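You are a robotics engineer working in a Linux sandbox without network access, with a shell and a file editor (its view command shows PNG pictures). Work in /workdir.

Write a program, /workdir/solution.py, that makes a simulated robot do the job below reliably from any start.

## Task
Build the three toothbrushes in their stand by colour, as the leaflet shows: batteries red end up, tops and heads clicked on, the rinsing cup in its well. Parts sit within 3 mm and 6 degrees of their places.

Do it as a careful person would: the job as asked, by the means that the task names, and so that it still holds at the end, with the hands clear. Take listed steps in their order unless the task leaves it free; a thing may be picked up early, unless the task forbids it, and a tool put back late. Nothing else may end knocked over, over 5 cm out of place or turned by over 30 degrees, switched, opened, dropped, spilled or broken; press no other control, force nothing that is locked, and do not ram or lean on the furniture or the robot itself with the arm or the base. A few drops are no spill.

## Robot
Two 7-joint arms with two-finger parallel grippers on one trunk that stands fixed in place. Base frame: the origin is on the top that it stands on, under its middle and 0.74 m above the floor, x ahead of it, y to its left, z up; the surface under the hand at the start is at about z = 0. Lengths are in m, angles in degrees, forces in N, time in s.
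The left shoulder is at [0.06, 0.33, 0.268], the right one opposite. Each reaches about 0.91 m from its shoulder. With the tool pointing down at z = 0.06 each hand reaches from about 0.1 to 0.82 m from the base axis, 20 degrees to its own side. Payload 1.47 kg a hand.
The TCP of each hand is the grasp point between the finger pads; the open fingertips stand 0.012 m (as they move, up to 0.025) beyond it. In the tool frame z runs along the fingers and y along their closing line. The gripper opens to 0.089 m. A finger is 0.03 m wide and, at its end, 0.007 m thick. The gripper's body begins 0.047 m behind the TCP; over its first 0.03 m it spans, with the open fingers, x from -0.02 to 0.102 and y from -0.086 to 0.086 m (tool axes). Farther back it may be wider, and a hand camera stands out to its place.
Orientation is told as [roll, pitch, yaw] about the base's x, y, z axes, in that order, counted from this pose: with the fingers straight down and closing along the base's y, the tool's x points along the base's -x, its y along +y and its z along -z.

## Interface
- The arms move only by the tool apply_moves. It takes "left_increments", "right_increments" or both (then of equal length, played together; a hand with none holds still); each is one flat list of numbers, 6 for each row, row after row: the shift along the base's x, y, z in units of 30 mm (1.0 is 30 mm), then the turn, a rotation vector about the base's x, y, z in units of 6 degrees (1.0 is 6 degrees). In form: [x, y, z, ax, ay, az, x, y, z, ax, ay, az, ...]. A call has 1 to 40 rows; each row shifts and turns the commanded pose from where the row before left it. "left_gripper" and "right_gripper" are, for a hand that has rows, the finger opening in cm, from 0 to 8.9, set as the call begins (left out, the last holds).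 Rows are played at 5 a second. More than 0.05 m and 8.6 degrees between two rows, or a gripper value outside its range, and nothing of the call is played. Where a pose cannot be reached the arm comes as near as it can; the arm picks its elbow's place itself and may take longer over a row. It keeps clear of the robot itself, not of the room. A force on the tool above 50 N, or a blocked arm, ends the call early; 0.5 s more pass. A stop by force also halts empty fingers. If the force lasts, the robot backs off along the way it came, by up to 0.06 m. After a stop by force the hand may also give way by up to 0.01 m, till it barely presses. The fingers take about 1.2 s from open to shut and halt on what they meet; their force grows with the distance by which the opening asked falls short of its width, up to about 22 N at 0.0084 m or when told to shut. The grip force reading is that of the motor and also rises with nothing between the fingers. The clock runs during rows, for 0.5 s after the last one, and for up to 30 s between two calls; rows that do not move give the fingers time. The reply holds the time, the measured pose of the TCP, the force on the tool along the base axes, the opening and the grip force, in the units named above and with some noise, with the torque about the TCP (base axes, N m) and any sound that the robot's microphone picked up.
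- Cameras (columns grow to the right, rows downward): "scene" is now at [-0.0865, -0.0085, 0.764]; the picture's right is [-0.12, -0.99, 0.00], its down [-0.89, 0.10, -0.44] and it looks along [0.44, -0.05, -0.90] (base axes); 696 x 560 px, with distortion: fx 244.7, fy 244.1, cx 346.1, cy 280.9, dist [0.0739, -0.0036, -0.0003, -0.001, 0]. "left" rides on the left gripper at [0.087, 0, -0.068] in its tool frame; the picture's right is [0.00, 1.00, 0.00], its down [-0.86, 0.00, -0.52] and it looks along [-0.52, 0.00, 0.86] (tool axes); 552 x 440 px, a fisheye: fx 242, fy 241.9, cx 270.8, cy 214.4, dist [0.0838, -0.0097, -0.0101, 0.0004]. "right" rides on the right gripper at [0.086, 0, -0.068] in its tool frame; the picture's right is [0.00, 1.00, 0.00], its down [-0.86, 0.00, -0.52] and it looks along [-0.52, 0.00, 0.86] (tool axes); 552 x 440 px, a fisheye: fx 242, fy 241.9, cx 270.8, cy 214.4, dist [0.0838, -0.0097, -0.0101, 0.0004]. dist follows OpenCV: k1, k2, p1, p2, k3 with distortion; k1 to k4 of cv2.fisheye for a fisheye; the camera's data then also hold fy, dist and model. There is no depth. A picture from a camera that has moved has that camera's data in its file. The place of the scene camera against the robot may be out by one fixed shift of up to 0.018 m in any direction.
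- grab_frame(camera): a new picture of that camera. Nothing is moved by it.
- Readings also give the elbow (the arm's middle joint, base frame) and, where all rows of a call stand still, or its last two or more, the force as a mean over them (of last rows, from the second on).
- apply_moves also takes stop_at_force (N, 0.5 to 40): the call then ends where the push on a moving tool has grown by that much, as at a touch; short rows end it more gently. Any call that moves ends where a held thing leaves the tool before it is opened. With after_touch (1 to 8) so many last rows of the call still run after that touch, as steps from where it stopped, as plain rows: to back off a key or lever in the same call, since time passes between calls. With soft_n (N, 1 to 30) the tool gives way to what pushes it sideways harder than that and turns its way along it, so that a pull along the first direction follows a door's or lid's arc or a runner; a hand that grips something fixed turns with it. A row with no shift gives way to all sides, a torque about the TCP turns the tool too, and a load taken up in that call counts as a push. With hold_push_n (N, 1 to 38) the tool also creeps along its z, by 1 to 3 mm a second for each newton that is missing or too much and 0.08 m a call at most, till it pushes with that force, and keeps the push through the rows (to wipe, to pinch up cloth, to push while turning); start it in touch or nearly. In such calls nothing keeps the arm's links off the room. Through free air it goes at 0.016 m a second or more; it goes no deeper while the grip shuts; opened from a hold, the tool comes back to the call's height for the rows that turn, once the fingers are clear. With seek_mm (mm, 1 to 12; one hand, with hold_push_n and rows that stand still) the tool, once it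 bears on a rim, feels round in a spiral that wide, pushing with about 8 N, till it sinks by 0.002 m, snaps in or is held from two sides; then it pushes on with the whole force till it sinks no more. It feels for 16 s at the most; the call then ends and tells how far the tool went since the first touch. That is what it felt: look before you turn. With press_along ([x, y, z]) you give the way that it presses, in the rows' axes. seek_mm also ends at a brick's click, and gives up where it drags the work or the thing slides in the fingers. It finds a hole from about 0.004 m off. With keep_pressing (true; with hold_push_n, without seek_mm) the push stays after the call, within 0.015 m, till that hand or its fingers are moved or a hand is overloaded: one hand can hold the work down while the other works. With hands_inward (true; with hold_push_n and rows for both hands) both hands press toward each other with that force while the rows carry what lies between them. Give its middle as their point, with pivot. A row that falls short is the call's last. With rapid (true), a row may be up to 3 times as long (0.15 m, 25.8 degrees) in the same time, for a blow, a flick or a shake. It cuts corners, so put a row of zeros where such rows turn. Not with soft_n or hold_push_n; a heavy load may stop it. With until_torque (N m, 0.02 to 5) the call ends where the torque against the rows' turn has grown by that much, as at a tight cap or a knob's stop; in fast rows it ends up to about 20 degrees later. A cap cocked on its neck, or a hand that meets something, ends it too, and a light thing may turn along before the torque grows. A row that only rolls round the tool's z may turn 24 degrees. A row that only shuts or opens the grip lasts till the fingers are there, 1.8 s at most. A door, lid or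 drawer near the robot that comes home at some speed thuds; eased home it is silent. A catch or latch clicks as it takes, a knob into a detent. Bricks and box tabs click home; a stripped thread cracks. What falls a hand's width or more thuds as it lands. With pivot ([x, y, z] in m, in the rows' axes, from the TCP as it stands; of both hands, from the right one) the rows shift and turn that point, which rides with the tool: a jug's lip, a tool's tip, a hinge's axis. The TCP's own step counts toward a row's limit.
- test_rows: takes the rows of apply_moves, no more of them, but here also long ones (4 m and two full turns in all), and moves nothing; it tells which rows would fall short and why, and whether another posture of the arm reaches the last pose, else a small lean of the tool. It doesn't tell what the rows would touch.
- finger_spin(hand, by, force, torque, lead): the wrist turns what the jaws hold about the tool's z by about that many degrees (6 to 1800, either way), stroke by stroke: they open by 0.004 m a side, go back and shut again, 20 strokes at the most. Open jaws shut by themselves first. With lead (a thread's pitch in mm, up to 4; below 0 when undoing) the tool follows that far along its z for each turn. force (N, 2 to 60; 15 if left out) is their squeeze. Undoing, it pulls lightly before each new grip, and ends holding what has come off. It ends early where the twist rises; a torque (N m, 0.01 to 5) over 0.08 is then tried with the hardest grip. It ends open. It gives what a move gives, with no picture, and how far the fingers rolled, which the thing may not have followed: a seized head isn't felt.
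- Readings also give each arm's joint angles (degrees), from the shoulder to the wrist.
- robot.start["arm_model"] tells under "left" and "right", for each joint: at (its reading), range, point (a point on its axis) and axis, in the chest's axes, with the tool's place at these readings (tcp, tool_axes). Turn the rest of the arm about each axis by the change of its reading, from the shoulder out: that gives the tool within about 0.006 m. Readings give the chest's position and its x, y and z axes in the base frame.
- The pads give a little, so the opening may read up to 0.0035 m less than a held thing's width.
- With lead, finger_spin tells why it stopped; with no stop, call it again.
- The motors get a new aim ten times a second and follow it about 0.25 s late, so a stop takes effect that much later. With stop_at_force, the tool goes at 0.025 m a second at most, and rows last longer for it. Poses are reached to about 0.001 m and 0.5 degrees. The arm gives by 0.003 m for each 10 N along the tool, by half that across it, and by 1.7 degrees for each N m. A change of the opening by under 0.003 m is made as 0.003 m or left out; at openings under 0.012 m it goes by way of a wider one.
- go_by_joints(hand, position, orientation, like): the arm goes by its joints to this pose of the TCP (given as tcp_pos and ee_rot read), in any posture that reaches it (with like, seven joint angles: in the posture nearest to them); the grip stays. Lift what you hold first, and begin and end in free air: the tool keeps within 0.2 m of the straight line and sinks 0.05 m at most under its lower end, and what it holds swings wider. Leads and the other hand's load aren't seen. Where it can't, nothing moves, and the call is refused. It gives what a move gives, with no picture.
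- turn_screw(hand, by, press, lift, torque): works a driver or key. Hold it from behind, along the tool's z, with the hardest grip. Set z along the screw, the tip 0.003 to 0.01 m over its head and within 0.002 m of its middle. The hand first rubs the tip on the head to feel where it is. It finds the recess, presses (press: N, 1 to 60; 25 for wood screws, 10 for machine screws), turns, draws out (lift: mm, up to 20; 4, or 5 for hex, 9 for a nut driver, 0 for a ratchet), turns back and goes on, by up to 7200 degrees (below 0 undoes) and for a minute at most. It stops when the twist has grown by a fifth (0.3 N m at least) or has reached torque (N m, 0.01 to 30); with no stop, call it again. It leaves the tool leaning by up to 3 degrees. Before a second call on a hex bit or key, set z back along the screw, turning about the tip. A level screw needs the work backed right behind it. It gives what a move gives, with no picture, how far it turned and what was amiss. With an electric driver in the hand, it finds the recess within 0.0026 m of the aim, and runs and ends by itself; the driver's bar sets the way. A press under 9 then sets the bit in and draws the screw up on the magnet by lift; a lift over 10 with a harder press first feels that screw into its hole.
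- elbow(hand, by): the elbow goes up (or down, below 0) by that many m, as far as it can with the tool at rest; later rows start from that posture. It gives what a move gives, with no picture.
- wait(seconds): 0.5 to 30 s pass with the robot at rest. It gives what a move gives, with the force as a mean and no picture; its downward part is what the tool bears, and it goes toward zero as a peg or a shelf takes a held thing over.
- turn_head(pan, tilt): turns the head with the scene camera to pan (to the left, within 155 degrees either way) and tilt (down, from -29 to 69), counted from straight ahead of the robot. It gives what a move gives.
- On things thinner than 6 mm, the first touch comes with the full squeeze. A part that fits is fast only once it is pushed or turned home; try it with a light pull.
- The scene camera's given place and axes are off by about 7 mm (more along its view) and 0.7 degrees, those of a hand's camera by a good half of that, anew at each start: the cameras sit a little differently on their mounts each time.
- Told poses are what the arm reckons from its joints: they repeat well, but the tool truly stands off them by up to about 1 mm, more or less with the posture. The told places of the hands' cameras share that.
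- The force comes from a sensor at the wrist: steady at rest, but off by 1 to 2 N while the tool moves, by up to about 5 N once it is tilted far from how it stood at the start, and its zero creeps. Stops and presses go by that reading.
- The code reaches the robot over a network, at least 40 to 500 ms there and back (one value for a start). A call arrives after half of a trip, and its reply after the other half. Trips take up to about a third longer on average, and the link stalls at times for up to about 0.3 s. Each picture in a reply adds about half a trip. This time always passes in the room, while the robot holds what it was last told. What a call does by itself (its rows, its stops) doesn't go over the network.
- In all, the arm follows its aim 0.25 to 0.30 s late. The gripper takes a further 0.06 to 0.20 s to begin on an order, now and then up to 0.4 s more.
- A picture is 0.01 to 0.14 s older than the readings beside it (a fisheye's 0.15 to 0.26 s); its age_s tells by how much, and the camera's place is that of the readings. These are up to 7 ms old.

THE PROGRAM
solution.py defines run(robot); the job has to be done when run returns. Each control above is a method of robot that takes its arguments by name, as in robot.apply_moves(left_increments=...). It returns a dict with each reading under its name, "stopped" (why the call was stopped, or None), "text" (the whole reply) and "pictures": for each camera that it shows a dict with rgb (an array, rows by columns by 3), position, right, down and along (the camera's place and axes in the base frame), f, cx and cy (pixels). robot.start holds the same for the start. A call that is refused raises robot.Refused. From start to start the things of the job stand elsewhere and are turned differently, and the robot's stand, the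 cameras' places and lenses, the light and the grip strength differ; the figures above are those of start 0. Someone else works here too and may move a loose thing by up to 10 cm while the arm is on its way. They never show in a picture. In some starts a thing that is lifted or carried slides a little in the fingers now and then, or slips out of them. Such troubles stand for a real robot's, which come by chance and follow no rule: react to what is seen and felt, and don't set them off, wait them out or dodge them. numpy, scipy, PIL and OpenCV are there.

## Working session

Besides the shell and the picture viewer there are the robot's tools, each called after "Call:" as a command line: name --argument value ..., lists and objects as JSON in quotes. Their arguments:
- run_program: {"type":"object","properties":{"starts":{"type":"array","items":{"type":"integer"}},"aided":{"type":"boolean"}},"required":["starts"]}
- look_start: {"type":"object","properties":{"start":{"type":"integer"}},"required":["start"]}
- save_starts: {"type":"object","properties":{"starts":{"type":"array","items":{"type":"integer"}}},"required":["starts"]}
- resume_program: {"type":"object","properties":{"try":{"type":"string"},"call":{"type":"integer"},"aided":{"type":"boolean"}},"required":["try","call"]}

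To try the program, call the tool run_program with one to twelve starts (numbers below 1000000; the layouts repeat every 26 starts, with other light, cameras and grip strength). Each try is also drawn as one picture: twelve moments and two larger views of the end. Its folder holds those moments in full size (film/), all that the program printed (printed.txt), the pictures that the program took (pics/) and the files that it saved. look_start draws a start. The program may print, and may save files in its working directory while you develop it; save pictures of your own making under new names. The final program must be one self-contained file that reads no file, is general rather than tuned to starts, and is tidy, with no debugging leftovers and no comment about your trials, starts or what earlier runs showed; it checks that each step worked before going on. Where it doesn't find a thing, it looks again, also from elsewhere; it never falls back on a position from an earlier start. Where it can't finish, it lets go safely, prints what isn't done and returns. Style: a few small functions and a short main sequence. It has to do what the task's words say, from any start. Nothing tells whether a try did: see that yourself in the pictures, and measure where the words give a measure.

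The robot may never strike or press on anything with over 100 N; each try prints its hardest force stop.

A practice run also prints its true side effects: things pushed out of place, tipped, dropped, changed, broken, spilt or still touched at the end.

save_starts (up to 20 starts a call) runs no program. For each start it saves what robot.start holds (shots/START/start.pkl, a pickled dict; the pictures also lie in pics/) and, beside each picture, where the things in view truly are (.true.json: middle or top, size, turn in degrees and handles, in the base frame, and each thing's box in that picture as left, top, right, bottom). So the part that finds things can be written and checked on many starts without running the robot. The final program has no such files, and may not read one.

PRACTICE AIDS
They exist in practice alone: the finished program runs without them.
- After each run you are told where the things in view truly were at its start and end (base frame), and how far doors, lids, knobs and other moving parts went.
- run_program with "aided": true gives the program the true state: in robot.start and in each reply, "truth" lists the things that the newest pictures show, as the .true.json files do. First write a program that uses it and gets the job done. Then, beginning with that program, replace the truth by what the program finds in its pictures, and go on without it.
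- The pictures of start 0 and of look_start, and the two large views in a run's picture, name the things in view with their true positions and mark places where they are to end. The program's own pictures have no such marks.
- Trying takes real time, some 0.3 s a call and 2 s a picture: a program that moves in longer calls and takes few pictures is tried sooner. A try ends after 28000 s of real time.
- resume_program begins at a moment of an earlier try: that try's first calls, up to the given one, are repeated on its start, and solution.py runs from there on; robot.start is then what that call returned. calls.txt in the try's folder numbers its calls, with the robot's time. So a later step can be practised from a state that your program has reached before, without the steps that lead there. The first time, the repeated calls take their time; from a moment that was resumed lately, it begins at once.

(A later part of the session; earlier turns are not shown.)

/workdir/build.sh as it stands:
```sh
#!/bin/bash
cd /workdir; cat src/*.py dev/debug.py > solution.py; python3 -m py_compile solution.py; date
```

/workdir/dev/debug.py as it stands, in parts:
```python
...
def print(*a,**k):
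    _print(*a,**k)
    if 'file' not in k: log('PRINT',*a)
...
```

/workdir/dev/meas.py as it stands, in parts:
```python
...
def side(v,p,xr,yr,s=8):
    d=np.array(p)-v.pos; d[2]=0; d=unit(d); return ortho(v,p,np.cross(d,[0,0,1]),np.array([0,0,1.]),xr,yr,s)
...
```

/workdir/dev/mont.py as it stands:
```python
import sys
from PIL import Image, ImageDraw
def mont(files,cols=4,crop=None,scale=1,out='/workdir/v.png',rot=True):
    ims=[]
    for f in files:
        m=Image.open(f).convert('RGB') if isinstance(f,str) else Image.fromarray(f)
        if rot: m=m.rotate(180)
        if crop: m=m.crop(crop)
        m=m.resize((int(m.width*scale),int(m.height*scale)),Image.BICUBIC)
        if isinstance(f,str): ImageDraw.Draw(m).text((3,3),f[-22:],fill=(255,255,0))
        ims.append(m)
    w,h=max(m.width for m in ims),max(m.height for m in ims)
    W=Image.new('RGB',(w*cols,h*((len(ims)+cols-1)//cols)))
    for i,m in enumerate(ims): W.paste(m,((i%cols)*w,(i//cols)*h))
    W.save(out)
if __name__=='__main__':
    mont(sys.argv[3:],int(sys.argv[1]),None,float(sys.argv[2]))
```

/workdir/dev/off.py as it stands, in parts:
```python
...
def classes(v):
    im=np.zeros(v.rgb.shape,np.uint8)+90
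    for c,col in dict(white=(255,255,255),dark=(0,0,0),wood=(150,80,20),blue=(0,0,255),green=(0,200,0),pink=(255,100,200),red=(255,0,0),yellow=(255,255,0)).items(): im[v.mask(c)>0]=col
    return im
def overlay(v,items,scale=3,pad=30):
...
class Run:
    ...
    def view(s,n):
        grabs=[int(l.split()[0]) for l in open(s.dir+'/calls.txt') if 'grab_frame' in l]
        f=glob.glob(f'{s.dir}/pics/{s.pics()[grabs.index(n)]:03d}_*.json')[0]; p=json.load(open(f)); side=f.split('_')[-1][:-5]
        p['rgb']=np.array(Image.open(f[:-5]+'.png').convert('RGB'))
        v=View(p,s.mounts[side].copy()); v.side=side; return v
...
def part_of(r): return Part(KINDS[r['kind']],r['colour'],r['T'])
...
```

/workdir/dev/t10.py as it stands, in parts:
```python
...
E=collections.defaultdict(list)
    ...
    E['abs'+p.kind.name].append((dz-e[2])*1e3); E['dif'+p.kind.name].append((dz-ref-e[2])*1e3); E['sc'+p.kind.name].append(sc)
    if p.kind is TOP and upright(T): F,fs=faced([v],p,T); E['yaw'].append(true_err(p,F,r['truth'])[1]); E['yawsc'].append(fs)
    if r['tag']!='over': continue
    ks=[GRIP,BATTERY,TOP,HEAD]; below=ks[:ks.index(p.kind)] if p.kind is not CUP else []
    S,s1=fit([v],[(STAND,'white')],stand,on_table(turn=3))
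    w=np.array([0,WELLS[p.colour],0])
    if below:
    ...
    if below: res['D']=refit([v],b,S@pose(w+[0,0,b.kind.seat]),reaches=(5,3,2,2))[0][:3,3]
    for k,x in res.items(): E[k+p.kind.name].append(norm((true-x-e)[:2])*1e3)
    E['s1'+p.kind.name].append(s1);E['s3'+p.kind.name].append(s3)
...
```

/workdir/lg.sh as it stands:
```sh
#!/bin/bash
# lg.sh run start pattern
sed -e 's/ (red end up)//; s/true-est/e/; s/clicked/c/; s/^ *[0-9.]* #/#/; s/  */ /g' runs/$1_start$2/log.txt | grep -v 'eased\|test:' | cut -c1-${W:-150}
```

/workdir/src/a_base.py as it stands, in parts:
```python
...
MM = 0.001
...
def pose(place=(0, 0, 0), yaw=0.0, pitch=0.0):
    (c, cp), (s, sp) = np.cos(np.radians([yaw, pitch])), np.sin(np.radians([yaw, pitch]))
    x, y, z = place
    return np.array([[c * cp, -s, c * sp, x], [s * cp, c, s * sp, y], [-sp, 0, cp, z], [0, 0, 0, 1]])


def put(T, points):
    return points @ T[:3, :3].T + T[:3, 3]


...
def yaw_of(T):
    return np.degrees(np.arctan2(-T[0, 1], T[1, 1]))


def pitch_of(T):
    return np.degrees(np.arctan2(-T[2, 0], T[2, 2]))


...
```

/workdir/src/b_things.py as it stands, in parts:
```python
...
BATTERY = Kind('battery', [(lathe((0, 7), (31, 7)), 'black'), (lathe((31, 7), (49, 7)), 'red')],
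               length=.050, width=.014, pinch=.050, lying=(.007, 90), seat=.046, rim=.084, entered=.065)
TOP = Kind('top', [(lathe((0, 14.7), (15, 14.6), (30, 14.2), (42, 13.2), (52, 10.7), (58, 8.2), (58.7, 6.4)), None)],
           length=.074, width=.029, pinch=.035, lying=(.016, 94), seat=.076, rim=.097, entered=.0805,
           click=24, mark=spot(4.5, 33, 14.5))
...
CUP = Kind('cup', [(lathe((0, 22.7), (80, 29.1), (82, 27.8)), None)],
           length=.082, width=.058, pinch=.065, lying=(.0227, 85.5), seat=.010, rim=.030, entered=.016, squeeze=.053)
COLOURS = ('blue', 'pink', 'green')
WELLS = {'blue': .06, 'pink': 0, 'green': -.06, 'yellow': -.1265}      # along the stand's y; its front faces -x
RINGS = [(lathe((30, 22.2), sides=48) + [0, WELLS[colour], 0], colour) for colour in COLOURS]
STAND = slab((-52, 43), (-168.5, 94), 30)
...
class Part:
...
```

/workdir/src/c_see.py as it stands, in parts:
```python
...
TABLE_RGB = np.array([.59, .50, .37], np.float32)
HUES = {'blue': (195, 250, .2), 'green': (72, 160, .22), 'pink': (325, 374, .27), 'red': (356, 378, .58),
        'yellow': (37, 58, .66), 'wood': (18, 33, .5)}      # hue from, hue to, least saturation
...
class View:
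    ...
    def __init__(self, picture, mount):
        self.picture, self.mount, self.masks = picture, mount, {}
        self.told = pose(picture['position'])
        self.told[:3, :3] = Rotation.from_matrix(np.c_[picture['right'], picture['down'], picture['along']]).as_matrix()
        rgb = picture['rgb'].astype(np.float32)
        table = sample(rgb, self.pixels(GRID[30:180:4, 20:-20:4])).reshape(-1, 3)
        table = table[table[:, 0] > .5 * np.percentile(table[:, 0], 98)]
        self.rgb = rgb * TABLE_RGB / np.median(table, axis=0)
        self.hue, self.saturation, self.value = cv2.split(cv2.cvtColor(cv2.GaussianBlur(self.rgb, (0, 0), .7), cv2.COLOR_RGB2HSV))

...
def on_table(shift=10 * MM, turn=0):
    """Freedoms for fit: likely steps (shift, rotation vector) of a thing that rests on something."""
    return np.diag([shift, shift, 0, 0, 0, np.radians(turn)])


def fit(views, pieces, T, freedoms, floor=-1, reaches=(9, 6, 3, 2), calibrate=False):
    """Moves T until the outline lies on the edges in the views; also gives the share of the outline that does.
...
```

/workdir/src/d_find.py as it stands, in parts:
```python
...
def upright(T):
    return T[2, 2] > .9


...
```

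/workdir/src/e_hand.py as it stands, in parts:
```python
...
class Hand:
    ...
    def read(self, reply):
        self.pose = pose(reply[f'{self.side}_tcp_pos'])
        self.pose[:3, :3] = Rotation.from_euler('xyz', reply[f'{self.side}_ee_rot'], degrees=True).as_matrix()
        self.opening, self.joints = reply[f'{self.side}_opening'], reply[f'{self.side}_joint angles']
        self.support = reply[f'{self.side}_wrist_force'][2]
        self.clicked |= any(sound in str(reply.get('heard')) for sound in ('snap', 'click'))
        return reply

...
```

View /workdir/v.png

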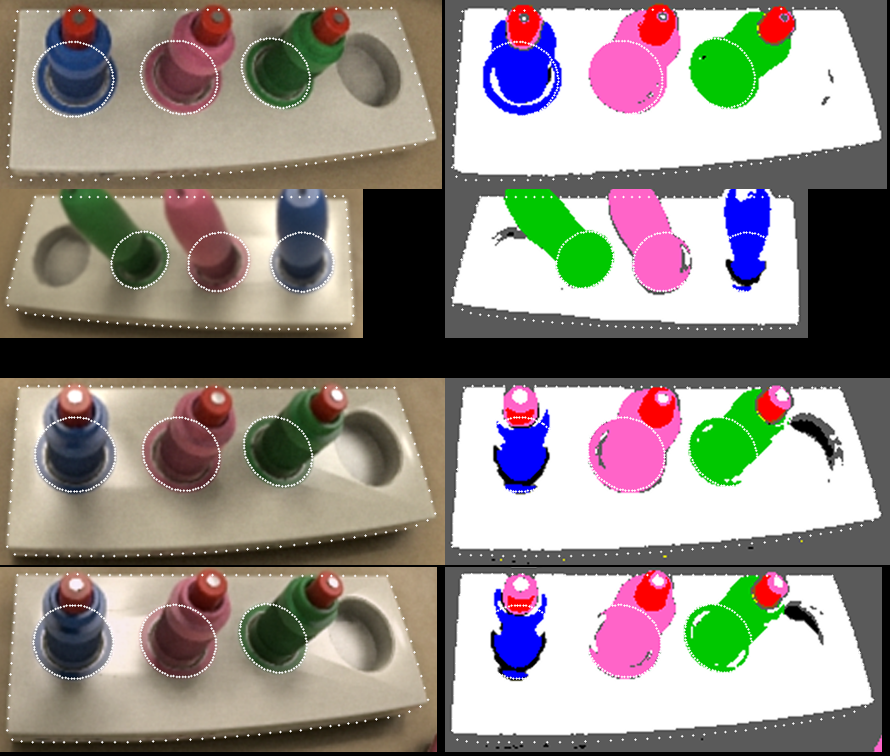

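```bash
cd /workdir; python3 - <<'E'
p='src/c_see.py'; s=open(p).read()
s=s.replace("""        self.rgb = rgb * TABLE_RGB / np.median(table, axis=0)
""","""        gain = TABLE_RGB / np.median(table, axis=0)
        self.rgb = np.minimum(rgb * gain, 255 * gain.min())     # so that glare stays white
""")
s=s.replace("'blue': (195, 250, .2)","'blue': (195, 250, .12)")
open(p,'w').write(s)
s=open('dev/t10.py').read()
a=s.index("    S2,s2="); b=s.index("    for k,x in res")
s=s[:a]+'''    built=[Part(k,c) for k in ks for c in COLOURS]; built=built[:[(q.kind,q.colour) for q in built].index((p.kind,p.colour))] if p.kind is not CUP else built
    def group(cols): return [(P,c) for P,c in RINGS if c in cols]+[(P+[0,WELLS[q.colour],q.kind.seat],c) for q in built if q.colour in cols for P,c in q.pieces if c!='black' and not(q.kind is BATTERY and any(o.kind is TOP and o.colour==q.colour for o in built))]
    S1,s1=fit([v],RINGS,stand,on_table(3*MM,turn=1),reaches=(5,3,2))
    S2,s2=fit([v],group(COLOURS),stand,on_table(3*MM,turn=1),reaches=(5,3,2),floor=.029)
    res=dict(A=put(stand,w),B=put(S1,w),C=put(S2,w)); s3=0
    if p.kind is not CUP: S3,s3=fit([v],group([p.colour]),S2,on_table(1*MM),reaches=(3,2),floor=.029); res['D']=put(S3,w)
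    s1=s2
'''+s[b:]
s=s.replace("    S,s1=fit([v],[(STAND,'white')],stand,on_table(turn=3))\n","")
s=s.replace("if p.kind is TOP and upright(T):","if p.kind is TOP and r['tag']=='over':")
open('dev/t10.py','w').write(s)
E
cd dev; python3 t10.py 012 014_start1 014_start2 014_start3 014_start7 | grep -v '^dif\|^sc'
```

```text
Abattery [2.1 2.5 2.9 1.4 2.1 0.7 2.6 1.8 1.1 2.3 1.6 2.7 1.3 1.7 3.1] rms 2.1
Acup [2.4 0.6] rms 1.8
Agrip [1.  2.1 2.4 3.4 1.8 1.2 4.  2.4 0.7 0.8 2.3 2.8 1.9 1.8 0.7] rms 2.2
Ahead [0.9 0.5 4.7 1.6 0.6 0.5] rms 2.1
Atop [2.1 2.4 1.7 0.5 1.  1.7 1.9 1.7 1.3 1.2 1.5 3.7 0.9 1.9 2.  2.  1.1 0.6] rms 1.8
Bbattery [1.2 1.7 1.5 1.9 2.1 1.1 2.2 1.5 1.5 2.2 1.5 2.2 1.5 1.7 3.3] rms 1.9
Bcup [2.  0.7] rms 1.5
Bgrip [0.3 1.2 1.5 1.  1.7 1.  2.4 2.8 0.6 1.1 2.5 2.7 2.  2.  1.2] rms 1.8
Bhead [0.8 0.8 4.7 1.  0.9 0.4] rms 2.0
Btop [1.4 0.9 2.5 1.9 0.5 1.6 1.3 1.9 1.2 0.9 1.6 3.8 0.4 1.4 0.9 1.5 1.  0.5] rms 1.6
Cbattery [1.2 1.7 1.7 1.9 2.2 1.  2.3 1.4 1.2 2.2 1.5 2.2 1.3 1.6 3.3] rms 1.9
Ccup [1.9 0.3] rms 1.4
Cgrip [0.3 1.2 1.5 1.  1.5 1.1 2.4 2.9 0.8 1.1 2.5 2.9 2.  2.1 1.7] rms 1.8
Chead [0.5 1.  4.7 1.  0.7 0.2] rms 2.0
Ctop [1.5 1.1 2.4 1.9 0.5 1.5 1.5 2.2 1.5 1.2 1.8 3.9 0.2 1.3 0.9 1.4 1.1 0.7] rms 1.7
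Dbattery [1.2 1.7 1.6 1.8 2.  1.  2.3 1.4 1.2 2.  2.1 2.2 1.3 1.8 3.2] rms 1.9
Dgrip [0.3 1.2 1.5 1.  1.7 1.  2.4 2.8 0.7 1.1 2.5 2.8 1.8 2.1 1.2] rms 1.8
Dhead [0.3 1.  4.5 1.1 1.  0.2] rms 2.0
Dtop [1.6 1.1 2.4 1.8 0.4 1.5 1.4 2.2 1.5 1.4 1.8 4.1 0.5 1.6 1.  1.4 1.  0.3] rms 1.7
absbattery [-1.5  0.5 -1.7 -1.8 -1.4  0.9 -2.9 -7.9 -2.1 -1.9 -6.8 -2.1 -5.2 -1.3  0.4] rms 3.4
abscup [-0.8 -1.1] rms 1.0
absgrip [ 0.3  0.4 -0.  -0.3  0.5  0.3 -0.4 -0.1 -0.1 -0.9  0.8 -0.4 -3.2 -0.1  1. ] rms 1.0
abshead [-2.5 -2.2  3.  -2.7 -0.1 -0.5] rms 2.1
abstop [ 2.2  1.9  1.4  3.2 -0.3  1.1  1.   1.4  1.1  0.4 -0.1  0.7  0.3 -0.7  1.8 -0.3 -1.1 -0.5 -0.6 -1.1  0.1 -0.2 -0.6 -0.1  1.4  0.3 -1.8 -2.  -0.4 -0.1 -0.1 -0.2 -0.8  3.1  1.3  0.5 -0.1] rms 1.2
s1battery [0.97 0.91 1.   0.97 0.94 0.76 0.97 0.91 0.91 0.95 0.88 0.9  0.96 0.79 0.93] rms 0.9
s1cup [0.58 0.81] rms 0.7
s1grip [0.91 0.89 0.62 0.91 0.86 0.9  0.93 0.91 0.88 0.92 0.88 0.98 1.   0.87 0.87] rms 0.9
s1head [0.81 0.77 0.77 0.88 0.86 0.93] rms 0.8
s1top [0.96 0.93 0.89 0.93 0.83 0.89 0.59 0.64 0.6  0.61 0.63 0.69 0.61 0.67 0.64 0.86 0.88 0.9 ] rms 0.8
s3battery [1.   0.99 1.   1.   0.99 0.98 1.   1.   0.97 0.99 0.94 0.89 0.99 0.8  0.91] rms 1.0
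s3cup [0 0] rms 0.0
s3grip [0.75 0.77 0.77 0.73 0.78 0.79 0.8  0.78 0.89 0.76 0.79 0.97 1.   0.75 0.96] rms 0.8
s3head [0.52 0.72 0.96 0.95 0.94 0.97] rms 0.9
s3top [0.94 0.93 0.93 0.98 0.77 0.88 0.31 0.41 0.24 0.29 0.34 0.69 0.39 0.39 0.42 0.79 0.99 0.87] rms 0.7
yaw [  1.   -7.9   0.6  -1.2   2.5   3.2   0.6   4.5  12.4 165.3  62.9  -1.2   1.    7.1  -0.6  -3.1  -4.2   3. ] rms 41.9
yawsc [0.5 0.  0.5 0.4 0.5 0.5 0.4 0.2 0.1 0.  0.  0.3 0.3 0.2 0.3 0.6 0.5 0.3] rms 0.4
```

```bash
cd /workdir/dev; python3 - <<'E'
s=open('t10.py').read()
s=s.replace("    E['s1'+","    Y=pose(yaw=yaw_of(H))[:3,:3]; print(n[-6:],v.side[0],p.kind.name[:4],'p%3.0f'%pitch_of(H),'yaw%4.0f'%yaw_of(H),'rel',np.round((true-res['C']-e)@Y*1e3,1)[:2],'seat',np.round((true-res['C'])@Y*1e3,1)[:2],'held',np.round(e@Y*1e3,1)[:2],'cam y',round((inv(H)@T)[1,3]*1e3,1))\n    E['s1'+")
open('t11.py','w').write(s)
E
python3 t11.py 014_start1 014_start2 014_start3 014_start7 | grep rel
```

```text
start1 l grip p  0 yaw 161 rel [-1.  -0.1] seat [ 1.7 -1.1] held [ 2.6 -1. ] cam y 0.9
start1 r grip p  0 yaw -79 rel [ 1.  -1.1] seat [-0. -1.] held [-1.   0.1] cam y 1.0
start1 r grip p  0 yaw -94 rel [ 0.6 -0.9] seat [ 0.6 -1.1] held [ 0.  -0.2] cam y 1.3
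start1 r batt p-35 yaw-139 rel [ 1.7 -0.8] seat [ 0.9 -0.8] held [-0.8 -0. ] cam y 0.9
start1 r batt p  0 yaw -64 rel [-2.1 -0.1] seat [-1.6 -0.6] held [ 0.5 -0.5] cam y 1.3
start1 r batt p-20 yaw-124 rel [-0.8 -0.6] seat [ 0.2 -1.3] held [ 1.1 -0.7] cam y 0.9
start1 l top p  0 yaw  11 rel [-2.2  1. ] seat [-1.6  2. ] held [0.6 1. ] cam y -1.2
start1 l top p -0 yaw  41 rel [0.7 1.8] seat [2.2 2.8] held [1.5 1. ] cam y -0.9
start1 r top p 20 yaw -19 rel [-0.4 -0.4] seat [-0.3 -0.7] held [ 0.  -0.3] cam y -0.2
start1 r top p  0 yaw -18 rel [ 1.  -1.2] seat [-0.2 -0.7] held [-1.2  0.5] cam y 0.2
start1 r head p  0 yaw-169 rel [0.4 0.2] seat [ 1.6 -0.1] held [ 1.2 -0.4] cam y 0.7
start1 r head p  0 yaw-169 rel [ 0.4 -0.9] seat [ 0.5 -1. ] held [ 0.1 -0. ] cam y 1.2
start1 r head p -0 yaw  11 rel [-4.7  0. ] seat [-2.   0.2] held [2.7 0.2] cam y -0.6
start1 r cup p-20 yaw 131 rel [-0.8  1.7] seat [0.  1.4] held [ 0.8 -0.3] cam y -1.2
start2 l grip p  0 yaw-150 rel [-2.3  0.7] seat [-0.8  0.8] held [1.5 0.2] cam y -1.1
start2 l grip p-20 yaw 106 rel [ 2.7 -0.8] seat [-0.2 -0.6] held [-3.   0.2] cam y -0.1
start2 l grip p-21 yaw 106 rel [-0.5  0.6] seat [-0.9  0.2] held [-0.3 -0.4] cam y -0.2
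start2 r batt p -0 yaw-120 rel [1.9 1.3] seat [1.1 1.7] held [-0.7  0.4] cam y -1.0
start2 r batt p -0 yaw -89 rel [-0.1  1.4] seat [1.2 1.4] held [ 1.3 -0. ] cam y -0.8
start2 r batt p  0 yaw -75 rel [-0.6 -1. ] seat [ 1.1 -0.4] held [1.7 0.6] cam y 0.1
start2 l top p -0 yaw-180 rel [0.  1.5] seat [-0.2  1.1] held [-0.2 -0.4] cam y -1.3
start2 l top p -0 yaw-180 rel [1.1 1.9] seat [-0.5  1.3] held [-1.5 -0.6] cam y -1.5
start2 l top p -0 yaw 180 rel [0.8 1.3] seat [-0.2  1.2] held [-1.  -0.2] cam y -1.1
start2 l top p -0 yaw-180 rel [0.5 1.1] seat [-0.2  1.3] held [-0.7  0.2] cam y -1.2
start2 l top p -0 yaw-180 rel [0.5 1.7] seat [-0.3  1.4] held [-0.8 -0.3] cam y -1.5
start3 l grip p  0 yaw-166 rel [ 0.5 -1. ] seat [ 2.  -0.6] held [1.5 0.4] cam y -0.3
start3 l grip p  0 yaw  74 rel [-0.5  2.5] seat [-0.8  2.1] held [-0.2 -0.4] cam y -1.4
start3 l grip p-20 yaw 104 rel [-1.8  2.2] seat [0.6 2.5] held [2.5 0.3] cam y -1.7
start3 r batt p -0 yaw -91 rel [-1.7 -1.4] seat [ 0.4 -1.6] held [ 2.2 -0.2] cam y 1.7
start3 r batt p  0 yaw -91 rel [-1.3 -0.9] seat [ 1.4 -0.7] held [2.6 0.1] cam y 1.5
start3 r batt p 20 yaw  -1 rel [-1.5 -1.6] seat [-2.5 -1.5] held [-1.   0.1] cam y 1.4
start3 l top p  0 yaw-166 rel [3.8 1.1] seat [1.6 0.9] held [-2.1 -0.3] cam y -0.7
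start3 l top p  0 yaw 179 rel [-0.   0.2] seat [1.4 1. ] held [1.4 0.8] cam y -0.8
start3 l top p -0 yaw 179 rel [-0.3  1.2] seat [1.4 1.1] held [ 1.7 -0.1] cam y -0.8
start3 l top p -0 yaw 179 rel [-0.7  0.6] seat [1.4 0.6] held [ 2.1 -0. ] cam y -0.6
start7 l grip p-21 yaw -15 rel [-1.7  0.9] seat [-1.3  1.8] held [0.4 0.9] cam y -1.5
start7 r grip p  0 yaw-180 rel [ 2.  -0.4] seat [0.7 0.1] held [-1.3  0.5] cam y 0.9
start7 l grip p-20 yaw-134 rel [ 0.1 -1.7] seat [-0.6 -2.1] held [-0.6 -0.3] cam y 1.5
start7 r batt p-20 yaw-104 rel [-1.3 -0.1] seat [-1.8  0.4] held [-0.5  0.5] cam y 0.4
start7 r batt p-20 yaw-164 rel [-1.6 -0.1] seat [-1.3  0.8] held [0.4 1. ] cam y 0.8
start7 r batt p -0 yaw-149 rel [-3.3 -0.3] seat [ 0.1 -0.5] held [ 3.4 -0.2] cam y 1.3
start7 r top p 20 yaw -44 rel [-0.3  1.3] seat [-0.1  1. ] held [ 0.2 -0.3] cam y -0.7
start7 r top p  0 yaw -44 rel [-1.1  0.1] seat [-0.1  0.2] held [0.9 0.1] cam y -0.8
start7 r top p -0 yaw-104 rel [-0.4  0.5] seat [-1.1  0.5] held [-0.7  0. ] cam y 0.4
start7 r head p -0 yaw 107 rel [ 1.  -0.3] seat [ 0.1 -0. ] held [-0.8  0.3] cam y 0.0
start7 r head p -0 yaw 106 rel [-0.5 -0.5] seat [ 0.1 -0.2] held [0.6 0.3] cam y -0.0
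start7 r head p -0 yaw 106 rel [ 0.1 -0.2] seat [-0.3 -0.4] held [-0.4 -0.2] cam y -0.2
start7 r cup p -0 yaw 166 rel [0.2 0.2] seat [1.  0.4] held [0.8 0.2] cam y 0.2
```

```bash
cd /workdir; ./lg.sh 014 7 | grep -B2 'PRINT the' | cut -c1-130; for s in 1 3 7; do W=260 ./lg.sh 014 $s | grep -B1 -A1 'first touch' | cut -c1-250 | head -9; done | grep -v '^--' | head -14; cd dev; cat > t9.py <<'E'
from off import *
R=Run('014_start7'); ims=[]
for r in R.rec:
    if r['tag']=='seen' and r['kind']=='battery' and r['T'][2,3]<.01:
        v=R.view(r['pic']); p=part_of(r)
        a=overlay(v,[(p.pieces,r['T'])],scale=3,pad=60); v.rgb=classes(v)/255.; ims+=[a,overlay(v,[(p.pieces,r['T'])],scale=3,pad=60)]
mont(ims,8,scale=.8)
E
python3 t9.py
```

```text
#188 PLAN pink battery right cost 0.1 from (33.4 -33.9 6.0) tw 178 p -0 to (41.6 -16.0 10.6) tw 175 p -0
#192 seen pink battery 0.23 (333.3 -339.1 0.0) e (0.7 0.1 0.0) tilt 0
#192 PRINT the pink battery is not where it was; looking again
#227 PLAN pink battery right cost 0.1 from (33.4 -33.9 6.0) tw 193 p -0 to (41.5 -15.8 10.6) tw 190 p -0
#231 seen pink battery 0.23 (333.6 -339.3 0.0) e (0.4 0.3 0.0) tilt 0
#231 PRINT the pink battery is not where it was; looking again
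#266 PLAN pink battery right cost 0.1 from (33.4 -33.9 6.0) tw 193 p -0 to (41.5 -15.9 10.6) tw 190 p -0
#270 seen pink battery 0.30 (334.1 -339.1 0.0) e (-0.1 0.1 0.0) tilt 0
#270 PRINT the pink battery is not where it was; looking again
--
#329 PLAN green battery right cost 0.1 from (33.4 -34.0 6.0) tw 178 p -0 to (35.8 -17.6 10.6) tw 176 p -0
#333 seen green battery 0.24 (333.3 -339.4 0.0) e (0.7 0.4 0.0) tilt 0
#333 PRINT the green battery is not where it was; looking again
#146 lowered foot (260.2 -92.9 28.7) Fz 0.6 o 29.6 c False
#147 txt: the right tool went since the first touch: [-0.0011, -0.0007, -0.018] | stopped in row 8 (right hand): it sank and bears again, or is held from two sides; the commanded pose is now the measured one
#147 sought foot (259.3 -93.6 10.2) Fz 0.6 o 29.6 c False
#122 lowered foot (271.6 34.4 27.7) Fz 0.4 o 30.1 c False
#123 txt: the left tool went since the first touch: [-0.0007, -0.0002, -0.0171] | stopped in row 8 (left hand): it sank and bears again, or is held from two sides; the commanded pose is now the measured one
#123 sought foot (271.0 34.7 10.0) Fz 0.4 o 30.1 c False
#149 lowered foot (272.6 96.3 29.8) Fz 0.5 o 29.5 c False
#150 txt: the left tool went since the first touch: [-0.0021, -0.0024, -0.0196] | stopped in row 8 (left hand): it sank and bears again, or is held from two sides; the commanded pose is now the measured one
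#150 sought foot (271.3 91.5 10.1) Fz 1.3 o 29.5 c False
#293 lowered foot (272.2 -24.4 92.1) Fz 0.7 o 28.8 c False
#95 lowered foot (473.7 -143.8 26.5) Fz -0.8 o 29.2 c False
#96 txt: the left tool went since the first touch: [-0.0009, 0.0039, -0.0002]
#96 sought foot (473.1 -140.7 9.4) Fz 2.5 o 29.2 c False
#126 lowered foot (415.8 -158.1 27.4) Fz 0.3 o 28.7 c False
```

View /workdir/v.png

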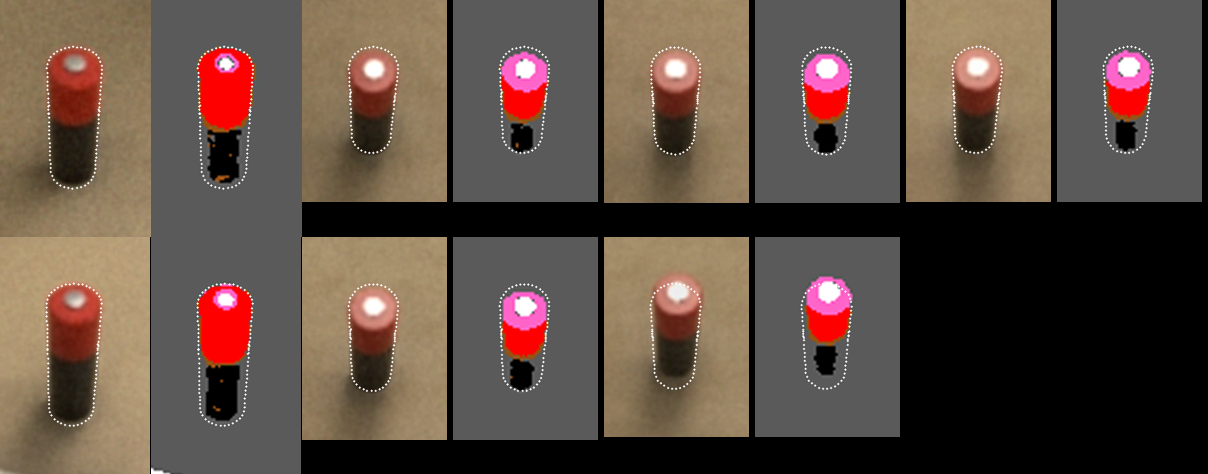

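```bash
cd /workdir && ./build.sh; wc -l src/*.py dev/debug.py; cat src/a_base.py src/b_things.py src/c_see.py
```

```text
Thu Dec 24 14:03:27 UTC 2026
   85 src/a_base.py
   76 src/b_things.py
  157 src/c_see.py
  129 src/d_find.py
  180 src/e_hand.py
  202 src/f_bench.py
  161 src/g_work.py
   66 dev/debug.py
 1056 total
"""Builds three toothbrushes in their stand in the leaflet's order, then puts the cup in its well.

Poses are 4 x 4 matrices in the base frame. A part's z is its axis and its button or bristles face -x.
A hand's z runs from the TCP back to the wrist, its fingers close along y and its camera sits at -x.
"""
from dataclasses import dataclass
from itertools import product

import cv2
import numpy as np
from numpy.linalg import inv, norm
from scipy.spatial.transform import Rotation

MM = 0.001


class Setback(Exception):
    """A step did not work, so the robot has to look again."""


# ---------------------------------------------------------------- geometry

def pose(place=(0, 0, 0), yaw=0.0, pitch=0.0):
    (c, cp), (s, sp) = np.cos(np.radians([yaw, pitch])), np.sin(np.radians([yaw, pitch]))
    x, y, z = place
    return np.array([[c * cp, -s, c * sp, x], [s * cp, c, s * sp, y], [-sp, 0, cp, z], [0, 0, 0, 1]])


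def put(T, points):
    return points @ T[:3, :3].T + T[:3, 3]


def raised(T, height):
    return pose((0, 0, height)) @ T


def moved(T, step):
    """T after a shift and a turn (rotation vector) about its own origin, both in base axes."""
    T = T.copy()
    T[:3, :3] = Rotation.from_rotvec(step[3:]).as_matrix() @ T[:3, :3]
    T[:3, 3] += step[:3]
    return T


def step_between(A, B):
    return np.r_[B[:3, 3] - A[:3, 3], Rotation.from_matrix(B[:3, :3] @ A[:3, :3].T).as_rotvec()]


def apart(A, B):
    """The distance between two poses, with a degree counted as nearly two millimetres."""
    return norm(step_between(A, B) * [1, 1, 1, .1, .1, .1])


def yaw_of(T):
    return np.degrees(np.arctan2(-T[0, 1], T[1, 1]))


def pitch_of(T):
    return np.degrees(np.arctan2(-T[2, 0], T[2, 2]))


def wrapped(angle):
    return (angle + 180) % 360 - 180


def unit(v):
    return v / (norm(v, axis=-1, keepdims=True) + 1e-12)


def lathe(*profile, sides=32):
    """Points of a round body about z, from (height, radius) pairs in mm."""
    heights, radii = np.transpose(profile)
    levels = np.union1d(heights, np.arange(heights[0], heights[-1], 10))
    a = np.linspace(0, 2 * np.pi, sides, endpoint=False)
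    return np.array([(r * c, r * s, z) for z, r in zip(levels, np.interp(levels, heights, radii))
                     for c, s in zip(np.cos(a), np.sin(a))]) * MM


def lattice(xs, ys, zs):
    return np.array(list(product(xs, ys, zs)), float) * MM


def slab(xs, ys, top):
    """Points on the top and the bottom of a box, from its limits in mm."""
    return lattice(*(np.linspace(a, b, int((b - a) / 10) + 1) for a, b in (xs, ys)), [0, top])


# ---------------------------------------------------------------- the things of the job

@dataclass(eq=False)
class Kind:
    name: str
    pieces: list                # convex pieces of its outline: (points, colour), None for the part's own colour
    length: float
    width: float
    pinch: float                # how far above its foot the pads take it
    lying: tuple                # height of the middle of its foot, and its pitch, when it lies on the table
    seat: float                 # height of its foot once it is built in
    rim: float                  # height of what it has to pass to get there
    entered: float              # with its foot below this height it is past that rim
    click: float = 0            # the push that clicks it home
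    squeeze: float = 0          # the opening asked for to hold it
    mark: np.ndarray = None     # white spot that shows its front


def spot(radius, height, *depths):
    """Points of a round spot that faces -x."""
    across = np.linspace(-radius, radius, 9)
    points = lattice(np.negative(depths), across, across)
    return points[norm(points[:, 1:], axis=1) <= radius * MM] + [0, 0, height * MM]


GRIP = Kind('grip', [(lathe((0, 12.8), (25, 14.8), (66, 14.8)), None),
                     (lathe((66, 11.7), (72, 11.7), (74, 10.3)), None)],
            length=.074, width=.0296, pinch=.055, lying=(.0148, 90), seat=.010, rim=.030, entered=.017)
BATTERY = Kind('battery', [(lathe((0, 7), (31, 7)), 'black'), (lathe((31, 7), (49, 7)), 'red')],
               length=.050, width=.014, pinch=.050, lying=(.007, 90), seat=.046, rim=.084, entered=.065)
TOP = Kind('top', [(lathe((0, 14.7), (15, 14.6), (30, 14.2), (42, 13.2), (52, 10.7), (58, 8.2), (58.7, 6.4)), None)],
           length=.074, width=.029, pinch=.035, lying=(.016, 94), seat=.076, rim=.097, entered=.0805,
           click=24, mark=spot(4.5, 33, 14.5))
HEAD = Kind('head', [(lathe((0, 7.5), (14, 7.2), (32, 4.1)), None), (lathe((32, 4.1), (44, 3.3), (60, 3.3)), None),
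                     (put(pose((0, 0, .066), pitch=90), lathe((-3, 7), (4.5, 7))), None)],
            length=.073, width=.014, pinch=.034, lying=(.0075, 90), seat=.134, rim=.150, entered=.148,
            click=18, mark=spot(6, 66, 5, 8, 11))
CUP = Kind('cup', [(lathe((0, 22.7), (80, 29.1), (82, 27.8)), None)],
           length=.082, width=.058, pinch=.065, lying=(.0227, 85.5), seat=.010, rim=.030, entered=.016, squeeze=.053)

COLOURS = ('blue', 'pink', 'green')
WELLS = {'blue': .06, 'pink': 0, 'green': -.06, 'yellow': -.1265}      # along the stand's y; its front faces -x
RINGS = [(lathe((30, 22.2), sides=48) + [0, WELLS[colour], 0], colour) for colour in COLOURS]
STAND = slab((-52, 43), (-168.5, 94), 30)
BLOCK = slab((-50, 50), (-85, 85), 15)
DECK = .032         # no higher than this are the stand and the block's pegs
PEG = .018          # height of a head's foot on its peg
LEAFLET = np.r_[put(pose(pitch=27), lattice([0], range(-210, 211, 15), range(0, 301, 15))),
                put(pose(pitch=27), lattice(range(15, 70, 15), [-210, 210], range(150, 301, 15))),
                lattice(range(60, 200, 15), [-210, 210], range(0, 100, 15))]


@dataclass(eq=False)
class Part:
    kind: Kind
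    colour: str
    pose: np.ndarray = None     # None while it is not known where it is
    built: bool = False

    def __str__(self):
        return f'{self.colour} {self.kind.name}' + ' (red end up)' * (self.kind is BATTERY)

    @property
    def pieces(self):
        return [(points, colour or self.colour) for points, colour in self.kind.pieces]

    @property
    def tint(self):
        return self.pieces[-1][1]

    @property
    def points(self):
        mark = [] if self.kind.mark is None else [self.kind.mark[::7]]
        return np.concatenate([points[::3] for points, _ in self.pieces] + mark + [[[0, 0, self.kind.length]]])


# ---------------------------------------------------------------- seeing

TABLE_RGB = np.array([.59, .50, .37], np.float32)
HUES = {'blue': (195, 250, .12), 'green': (72, 160, .22), 'pink': (325, 374, .27), 'red': (356, 378, .58),
        'yellow': (37, 58, .66), 'wood': (18, 33, .5)}      # hue from, hue to, least saturation
CELL = 3 * MM
GRID = np.stack(np.meshgrid(np.arange(0, .72, CELL), np.arange(-.63, .63, CELL), [0], indexing='ij'), -1)[:, :, 0]


def sample(image, pixels):
    flat = pixels.reshape(len(pixels), -1, 2).astype(np.float32)
    return cv2.remap(image, flat, None, cv2.INTER_LINEAR).reshape(pixels.shape[:-1] + image.shape[2:])


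class View:
    """A hand camera's picture, colour-balanced on the table. mount is that camera's measured error of place."""

    def __init__(self, picture, mount):
        self.picture, self.mount, self.masks = picture, mount, {}
        self.told = pose(picture['position'])
        self.told[:3, :3] = Rotation.from_matrix(np.c_[picture['right'], picture['down'], picture['along']]).as_matrix()
        rgb = picture['rgb'].astype(np.float32)
        table = sample(rgb, self.pixels(GRID[30:180:4, 20:-20:4])).reshape(-1, 3)
        table = table[table[:, 0] > .5 * np.percentile(table[:, 0], 98)]
        gain = TABLE_RGB / np.median(table, axis=0)
        self.rgb = np.minimum(rgb * gain, 255 * gain.min())     # so that glare stays white
        self.hue, self.saturation, self.value = cv2.split(cv2.cvtColor(cv2.GaussianBlur(self.rgb, (0, 0), .7), cv2.COLOR_RGB2HSV))

    @property
    def frame(self):
        return self.told @ self.mount

    def project(self, rays):
        lens = self.picture
        side = norm(rays[..., :2], axis=-1) + 1e-12
        angle = np.minimum(np.arctan2(side, rays[..., 2]), 1.45)
        scale = angle * np.polyval([*lens['dist'][::-1], 1], angle ** 2) / side
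        return rays[..., :2] * scale[..., None] * [lens['f'], lens['fy']] + [lens['cx'], lens['cy']]

    def pixels(self, points):
        return self.project(put(inv(self.frame), points))

    def mask(self, colour):
        if colour not in self.masks:
            chroma = self.saturation * self.value
            if colour == 'dark':
                mask = (self.value < .27) & (chroma < .075)
            elif colour == 'black':     # a battery's glossy sleeve, which mirrors the table
                around = cv2.medianBlur(np.uint8(np.clip(self.value, 0, 1) * 255), 51) / 255
                mask = (self.mask('dark') > 0) | (self.value < .72 * around) & (self.mask('red') == 0)
            elif colour == 'open':      # not hidden by the hand, the lens's rim or a part
                mask = sum(self.mask(other) for other in ('dark', *WELLS)) == 0
                mask[int(self.picture['cy']) + 165:] = False
            elif colour == 'white':
                mask = (self.saturation < .26) & (self.value > .3)
            else:
                low, high, least = HUES[colour]
                mask = ((self.hue - low) % 360 < high - low) & (self.saturation > least) & (chroma > .03)
            self.masks[colour] = mask.astype(np.float32)
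        return self.masks[colour]


def shares(views, points, *colours):
    """Per colour and point, the share of the views with a free sight of the point that show the colour there."""
    hits = seen = 0
    for view in views:
        pixels = view.pixels(points)
        steepness = np.maximum(unit(view.frame[:3, 3] - points)[..., 2], 0) ** 2
        free, *found = (sample(view.mask(colour), pixels) for colour in ('open', *colours))
        hits, seen = hits + steepness * np.array(found), seen + steepness * np.maximum(found, free)
    return hits / np.maximum(seen, .08 * len(views))


def outline(pieces, T):
    """Per convex piece at T (camera axes): points of the joint silhouette and its outward normals there."""
    bodies = [put(T, points) for points, _ in pieces]
    axis = unit(np.concatenate(bodies).mean(0))
    plane = np.linalg.svd(axis[None])[2][1:]
    plane[1] = np.cross(axis, plane[0])

    def flat(points):
        return points @ plane.T / np.maximum(points @ axis, 1e-3)[:, None]

    rims = [body[cv2.convexHull(flat(body).astype(np.float32) * 1e3, returnPoints=False)[:, 0]] for body in bodies]
    for rim in rims:
        ahead = np.roll(rim, -1, 0)
        along = np.r_[0, np.cumsum(norm(unit(ahead) - unit(rim), axis=1))]
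        count = int(np.clip(along[-1] / .007, 4, 100))
        spots = np.interp(np.linspace(0, along[-1], count, endpoint=False), along, np.arange(len(along)))
        edge, part = spots.astype(int), spots[:, None] % 1
        points, normals = rim[edge] * (1 - part) + ahead[edge] * part, unit(np.cross(ahead[edge], rim[edge]))
        free = np.ones(len(points), bool)
        for other in rims:
            if other is not rim:
                free &= ((unit(points) + .002 * normals) @ np.cross(np.roll(other, -1, 0), other).T > 0).any(1)
        yield points[free], normals[free]


def edges(view, pieces, T, reach, floor):
    """Outline points and normals (camera axes) in free sight, and how many pixels farther out the real edge lies."""
    found, f = [np.zeros((0, 7))], view.picture['f']
    local = inv(view.frame) @ T
    steps = np.arange(-1, 1.001, 1 / np.ceil(2 * max(2, reach * f / norm(local[:3, 3])) + 4))
    steps *= len(steps) // 2 / 2
    middles = (steps[1:] + steps[:-1]) / 2
    for (points, normals), (_, colour) in zip(outline(pieces, local), pieces):
        if not len(points):
            continue
        pixels = view.project(unit(points)[:, None] + normals[:, None] * steps[:, None] / f)
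        inside = sample(view.mask(colour), pixels) > .5
        nearness = np.where(inside[:, :-1] & ~inside[:, 1:] & (abs(middles) < steps[-1] - 2), abs(middles), np.inf)
        window = np.clip(nearness.argmin(1)[:, None] + np.arange(-4, 5), 0, len(middles) - 1)
        change = np.diff(sample(view.rgb, pixels), axis=1)[np.arange(len(points))[:, None], window]
        slope = np.maximum((change * unit(change.sum(1))[:, None]).sum(2), 0) ** 2 + 1e-12
        offset = np.where(np.isfinite(nearness.min(1)), (slope * middles[window]).sum(1) / slope.sum(1), np.inf)
        outside = len(steps) // 2 + 5
        clear = (sample(view.mask('open'), pixels[:, outside]) > .5) | inside[:, outside]
        keep = (clear | np.isfinite(offset)) & (put(view.frame, points)[:, 2] > floor)
        found.append(np.c_[points, normals, offset][keep])
    found = np.concatenate(found)
    return found[:, :3], found[:, 3:6], found[:, 6]


def on_table(shift=10 * MM, turn=0):
    """Freedoms for fit: likely steps (shift, rotation vector) of a thing that rests on something."""
    return np.diag([shift, shift, 0, 0, 0, np.radians(turn)])


def fit(views, pieces, T, freedoms, floor=-1, reaches=(9, 6, 3, 2), calibrate=False):
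    """Moves T until the outline lies on the edges in the views; also gives the share of the outline that does.

    With calibrate, the mount of the camera that took the views is fitted too.
    """
    play = np.diag([4 * MM, 4 * MM, 8 * MM, .005, .005, .005]) * calibrate
    total, match = np.zeros(len(freedoms) + 6), 0
    for reach in reaches:
        rows, offsets, scales = [], [], []
        for view in views:
            points, normals, offset = edges(view, pieces, T, reach * MM, floor)
            scale = view.picture['f'] / norm(points, axis=1)
            outward = normals @ view.frame[:3, :3].T
            by_thing = np.c_[outward, np.cross(put(view.frame, points) - T[:3, 3], outward)] @ freedoms.T
            rows.append(np.c_[by_thing, -np.c_[normals, np.cross(points, normals)] @ play] * scale[:, None])
            offsets.append(offset)
            scales.append(scale)
        rows, offsets, scales = map(np.concatenate, (rows, offsets, scales))
        hit, step = np.isfinite(offsets), np.zeros(len(total))
        for _ in range(4):
            weighted = rows[hit].T / (1 + ((offsets - rows @ step) / np.maximum(scales * reach * MM / 4, .6))[hit] ** 2)
            step = np.linalg.solve(weighted @ rows[hit] + np.eye(len(step)), weighted @ offsets[hit] - total)
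        total += step
        T = moved(T, step[:-6] @ freedoms)
        views[0].mount[:] = views[0].mount @ moved(np.eye(4), step[-6:] @ play)
        match = np.sum(abs(offsets - rows @ step) < np.maximum(1, scales * .8 * MM)) / max(len(offsets), 25)
    return T, match
```

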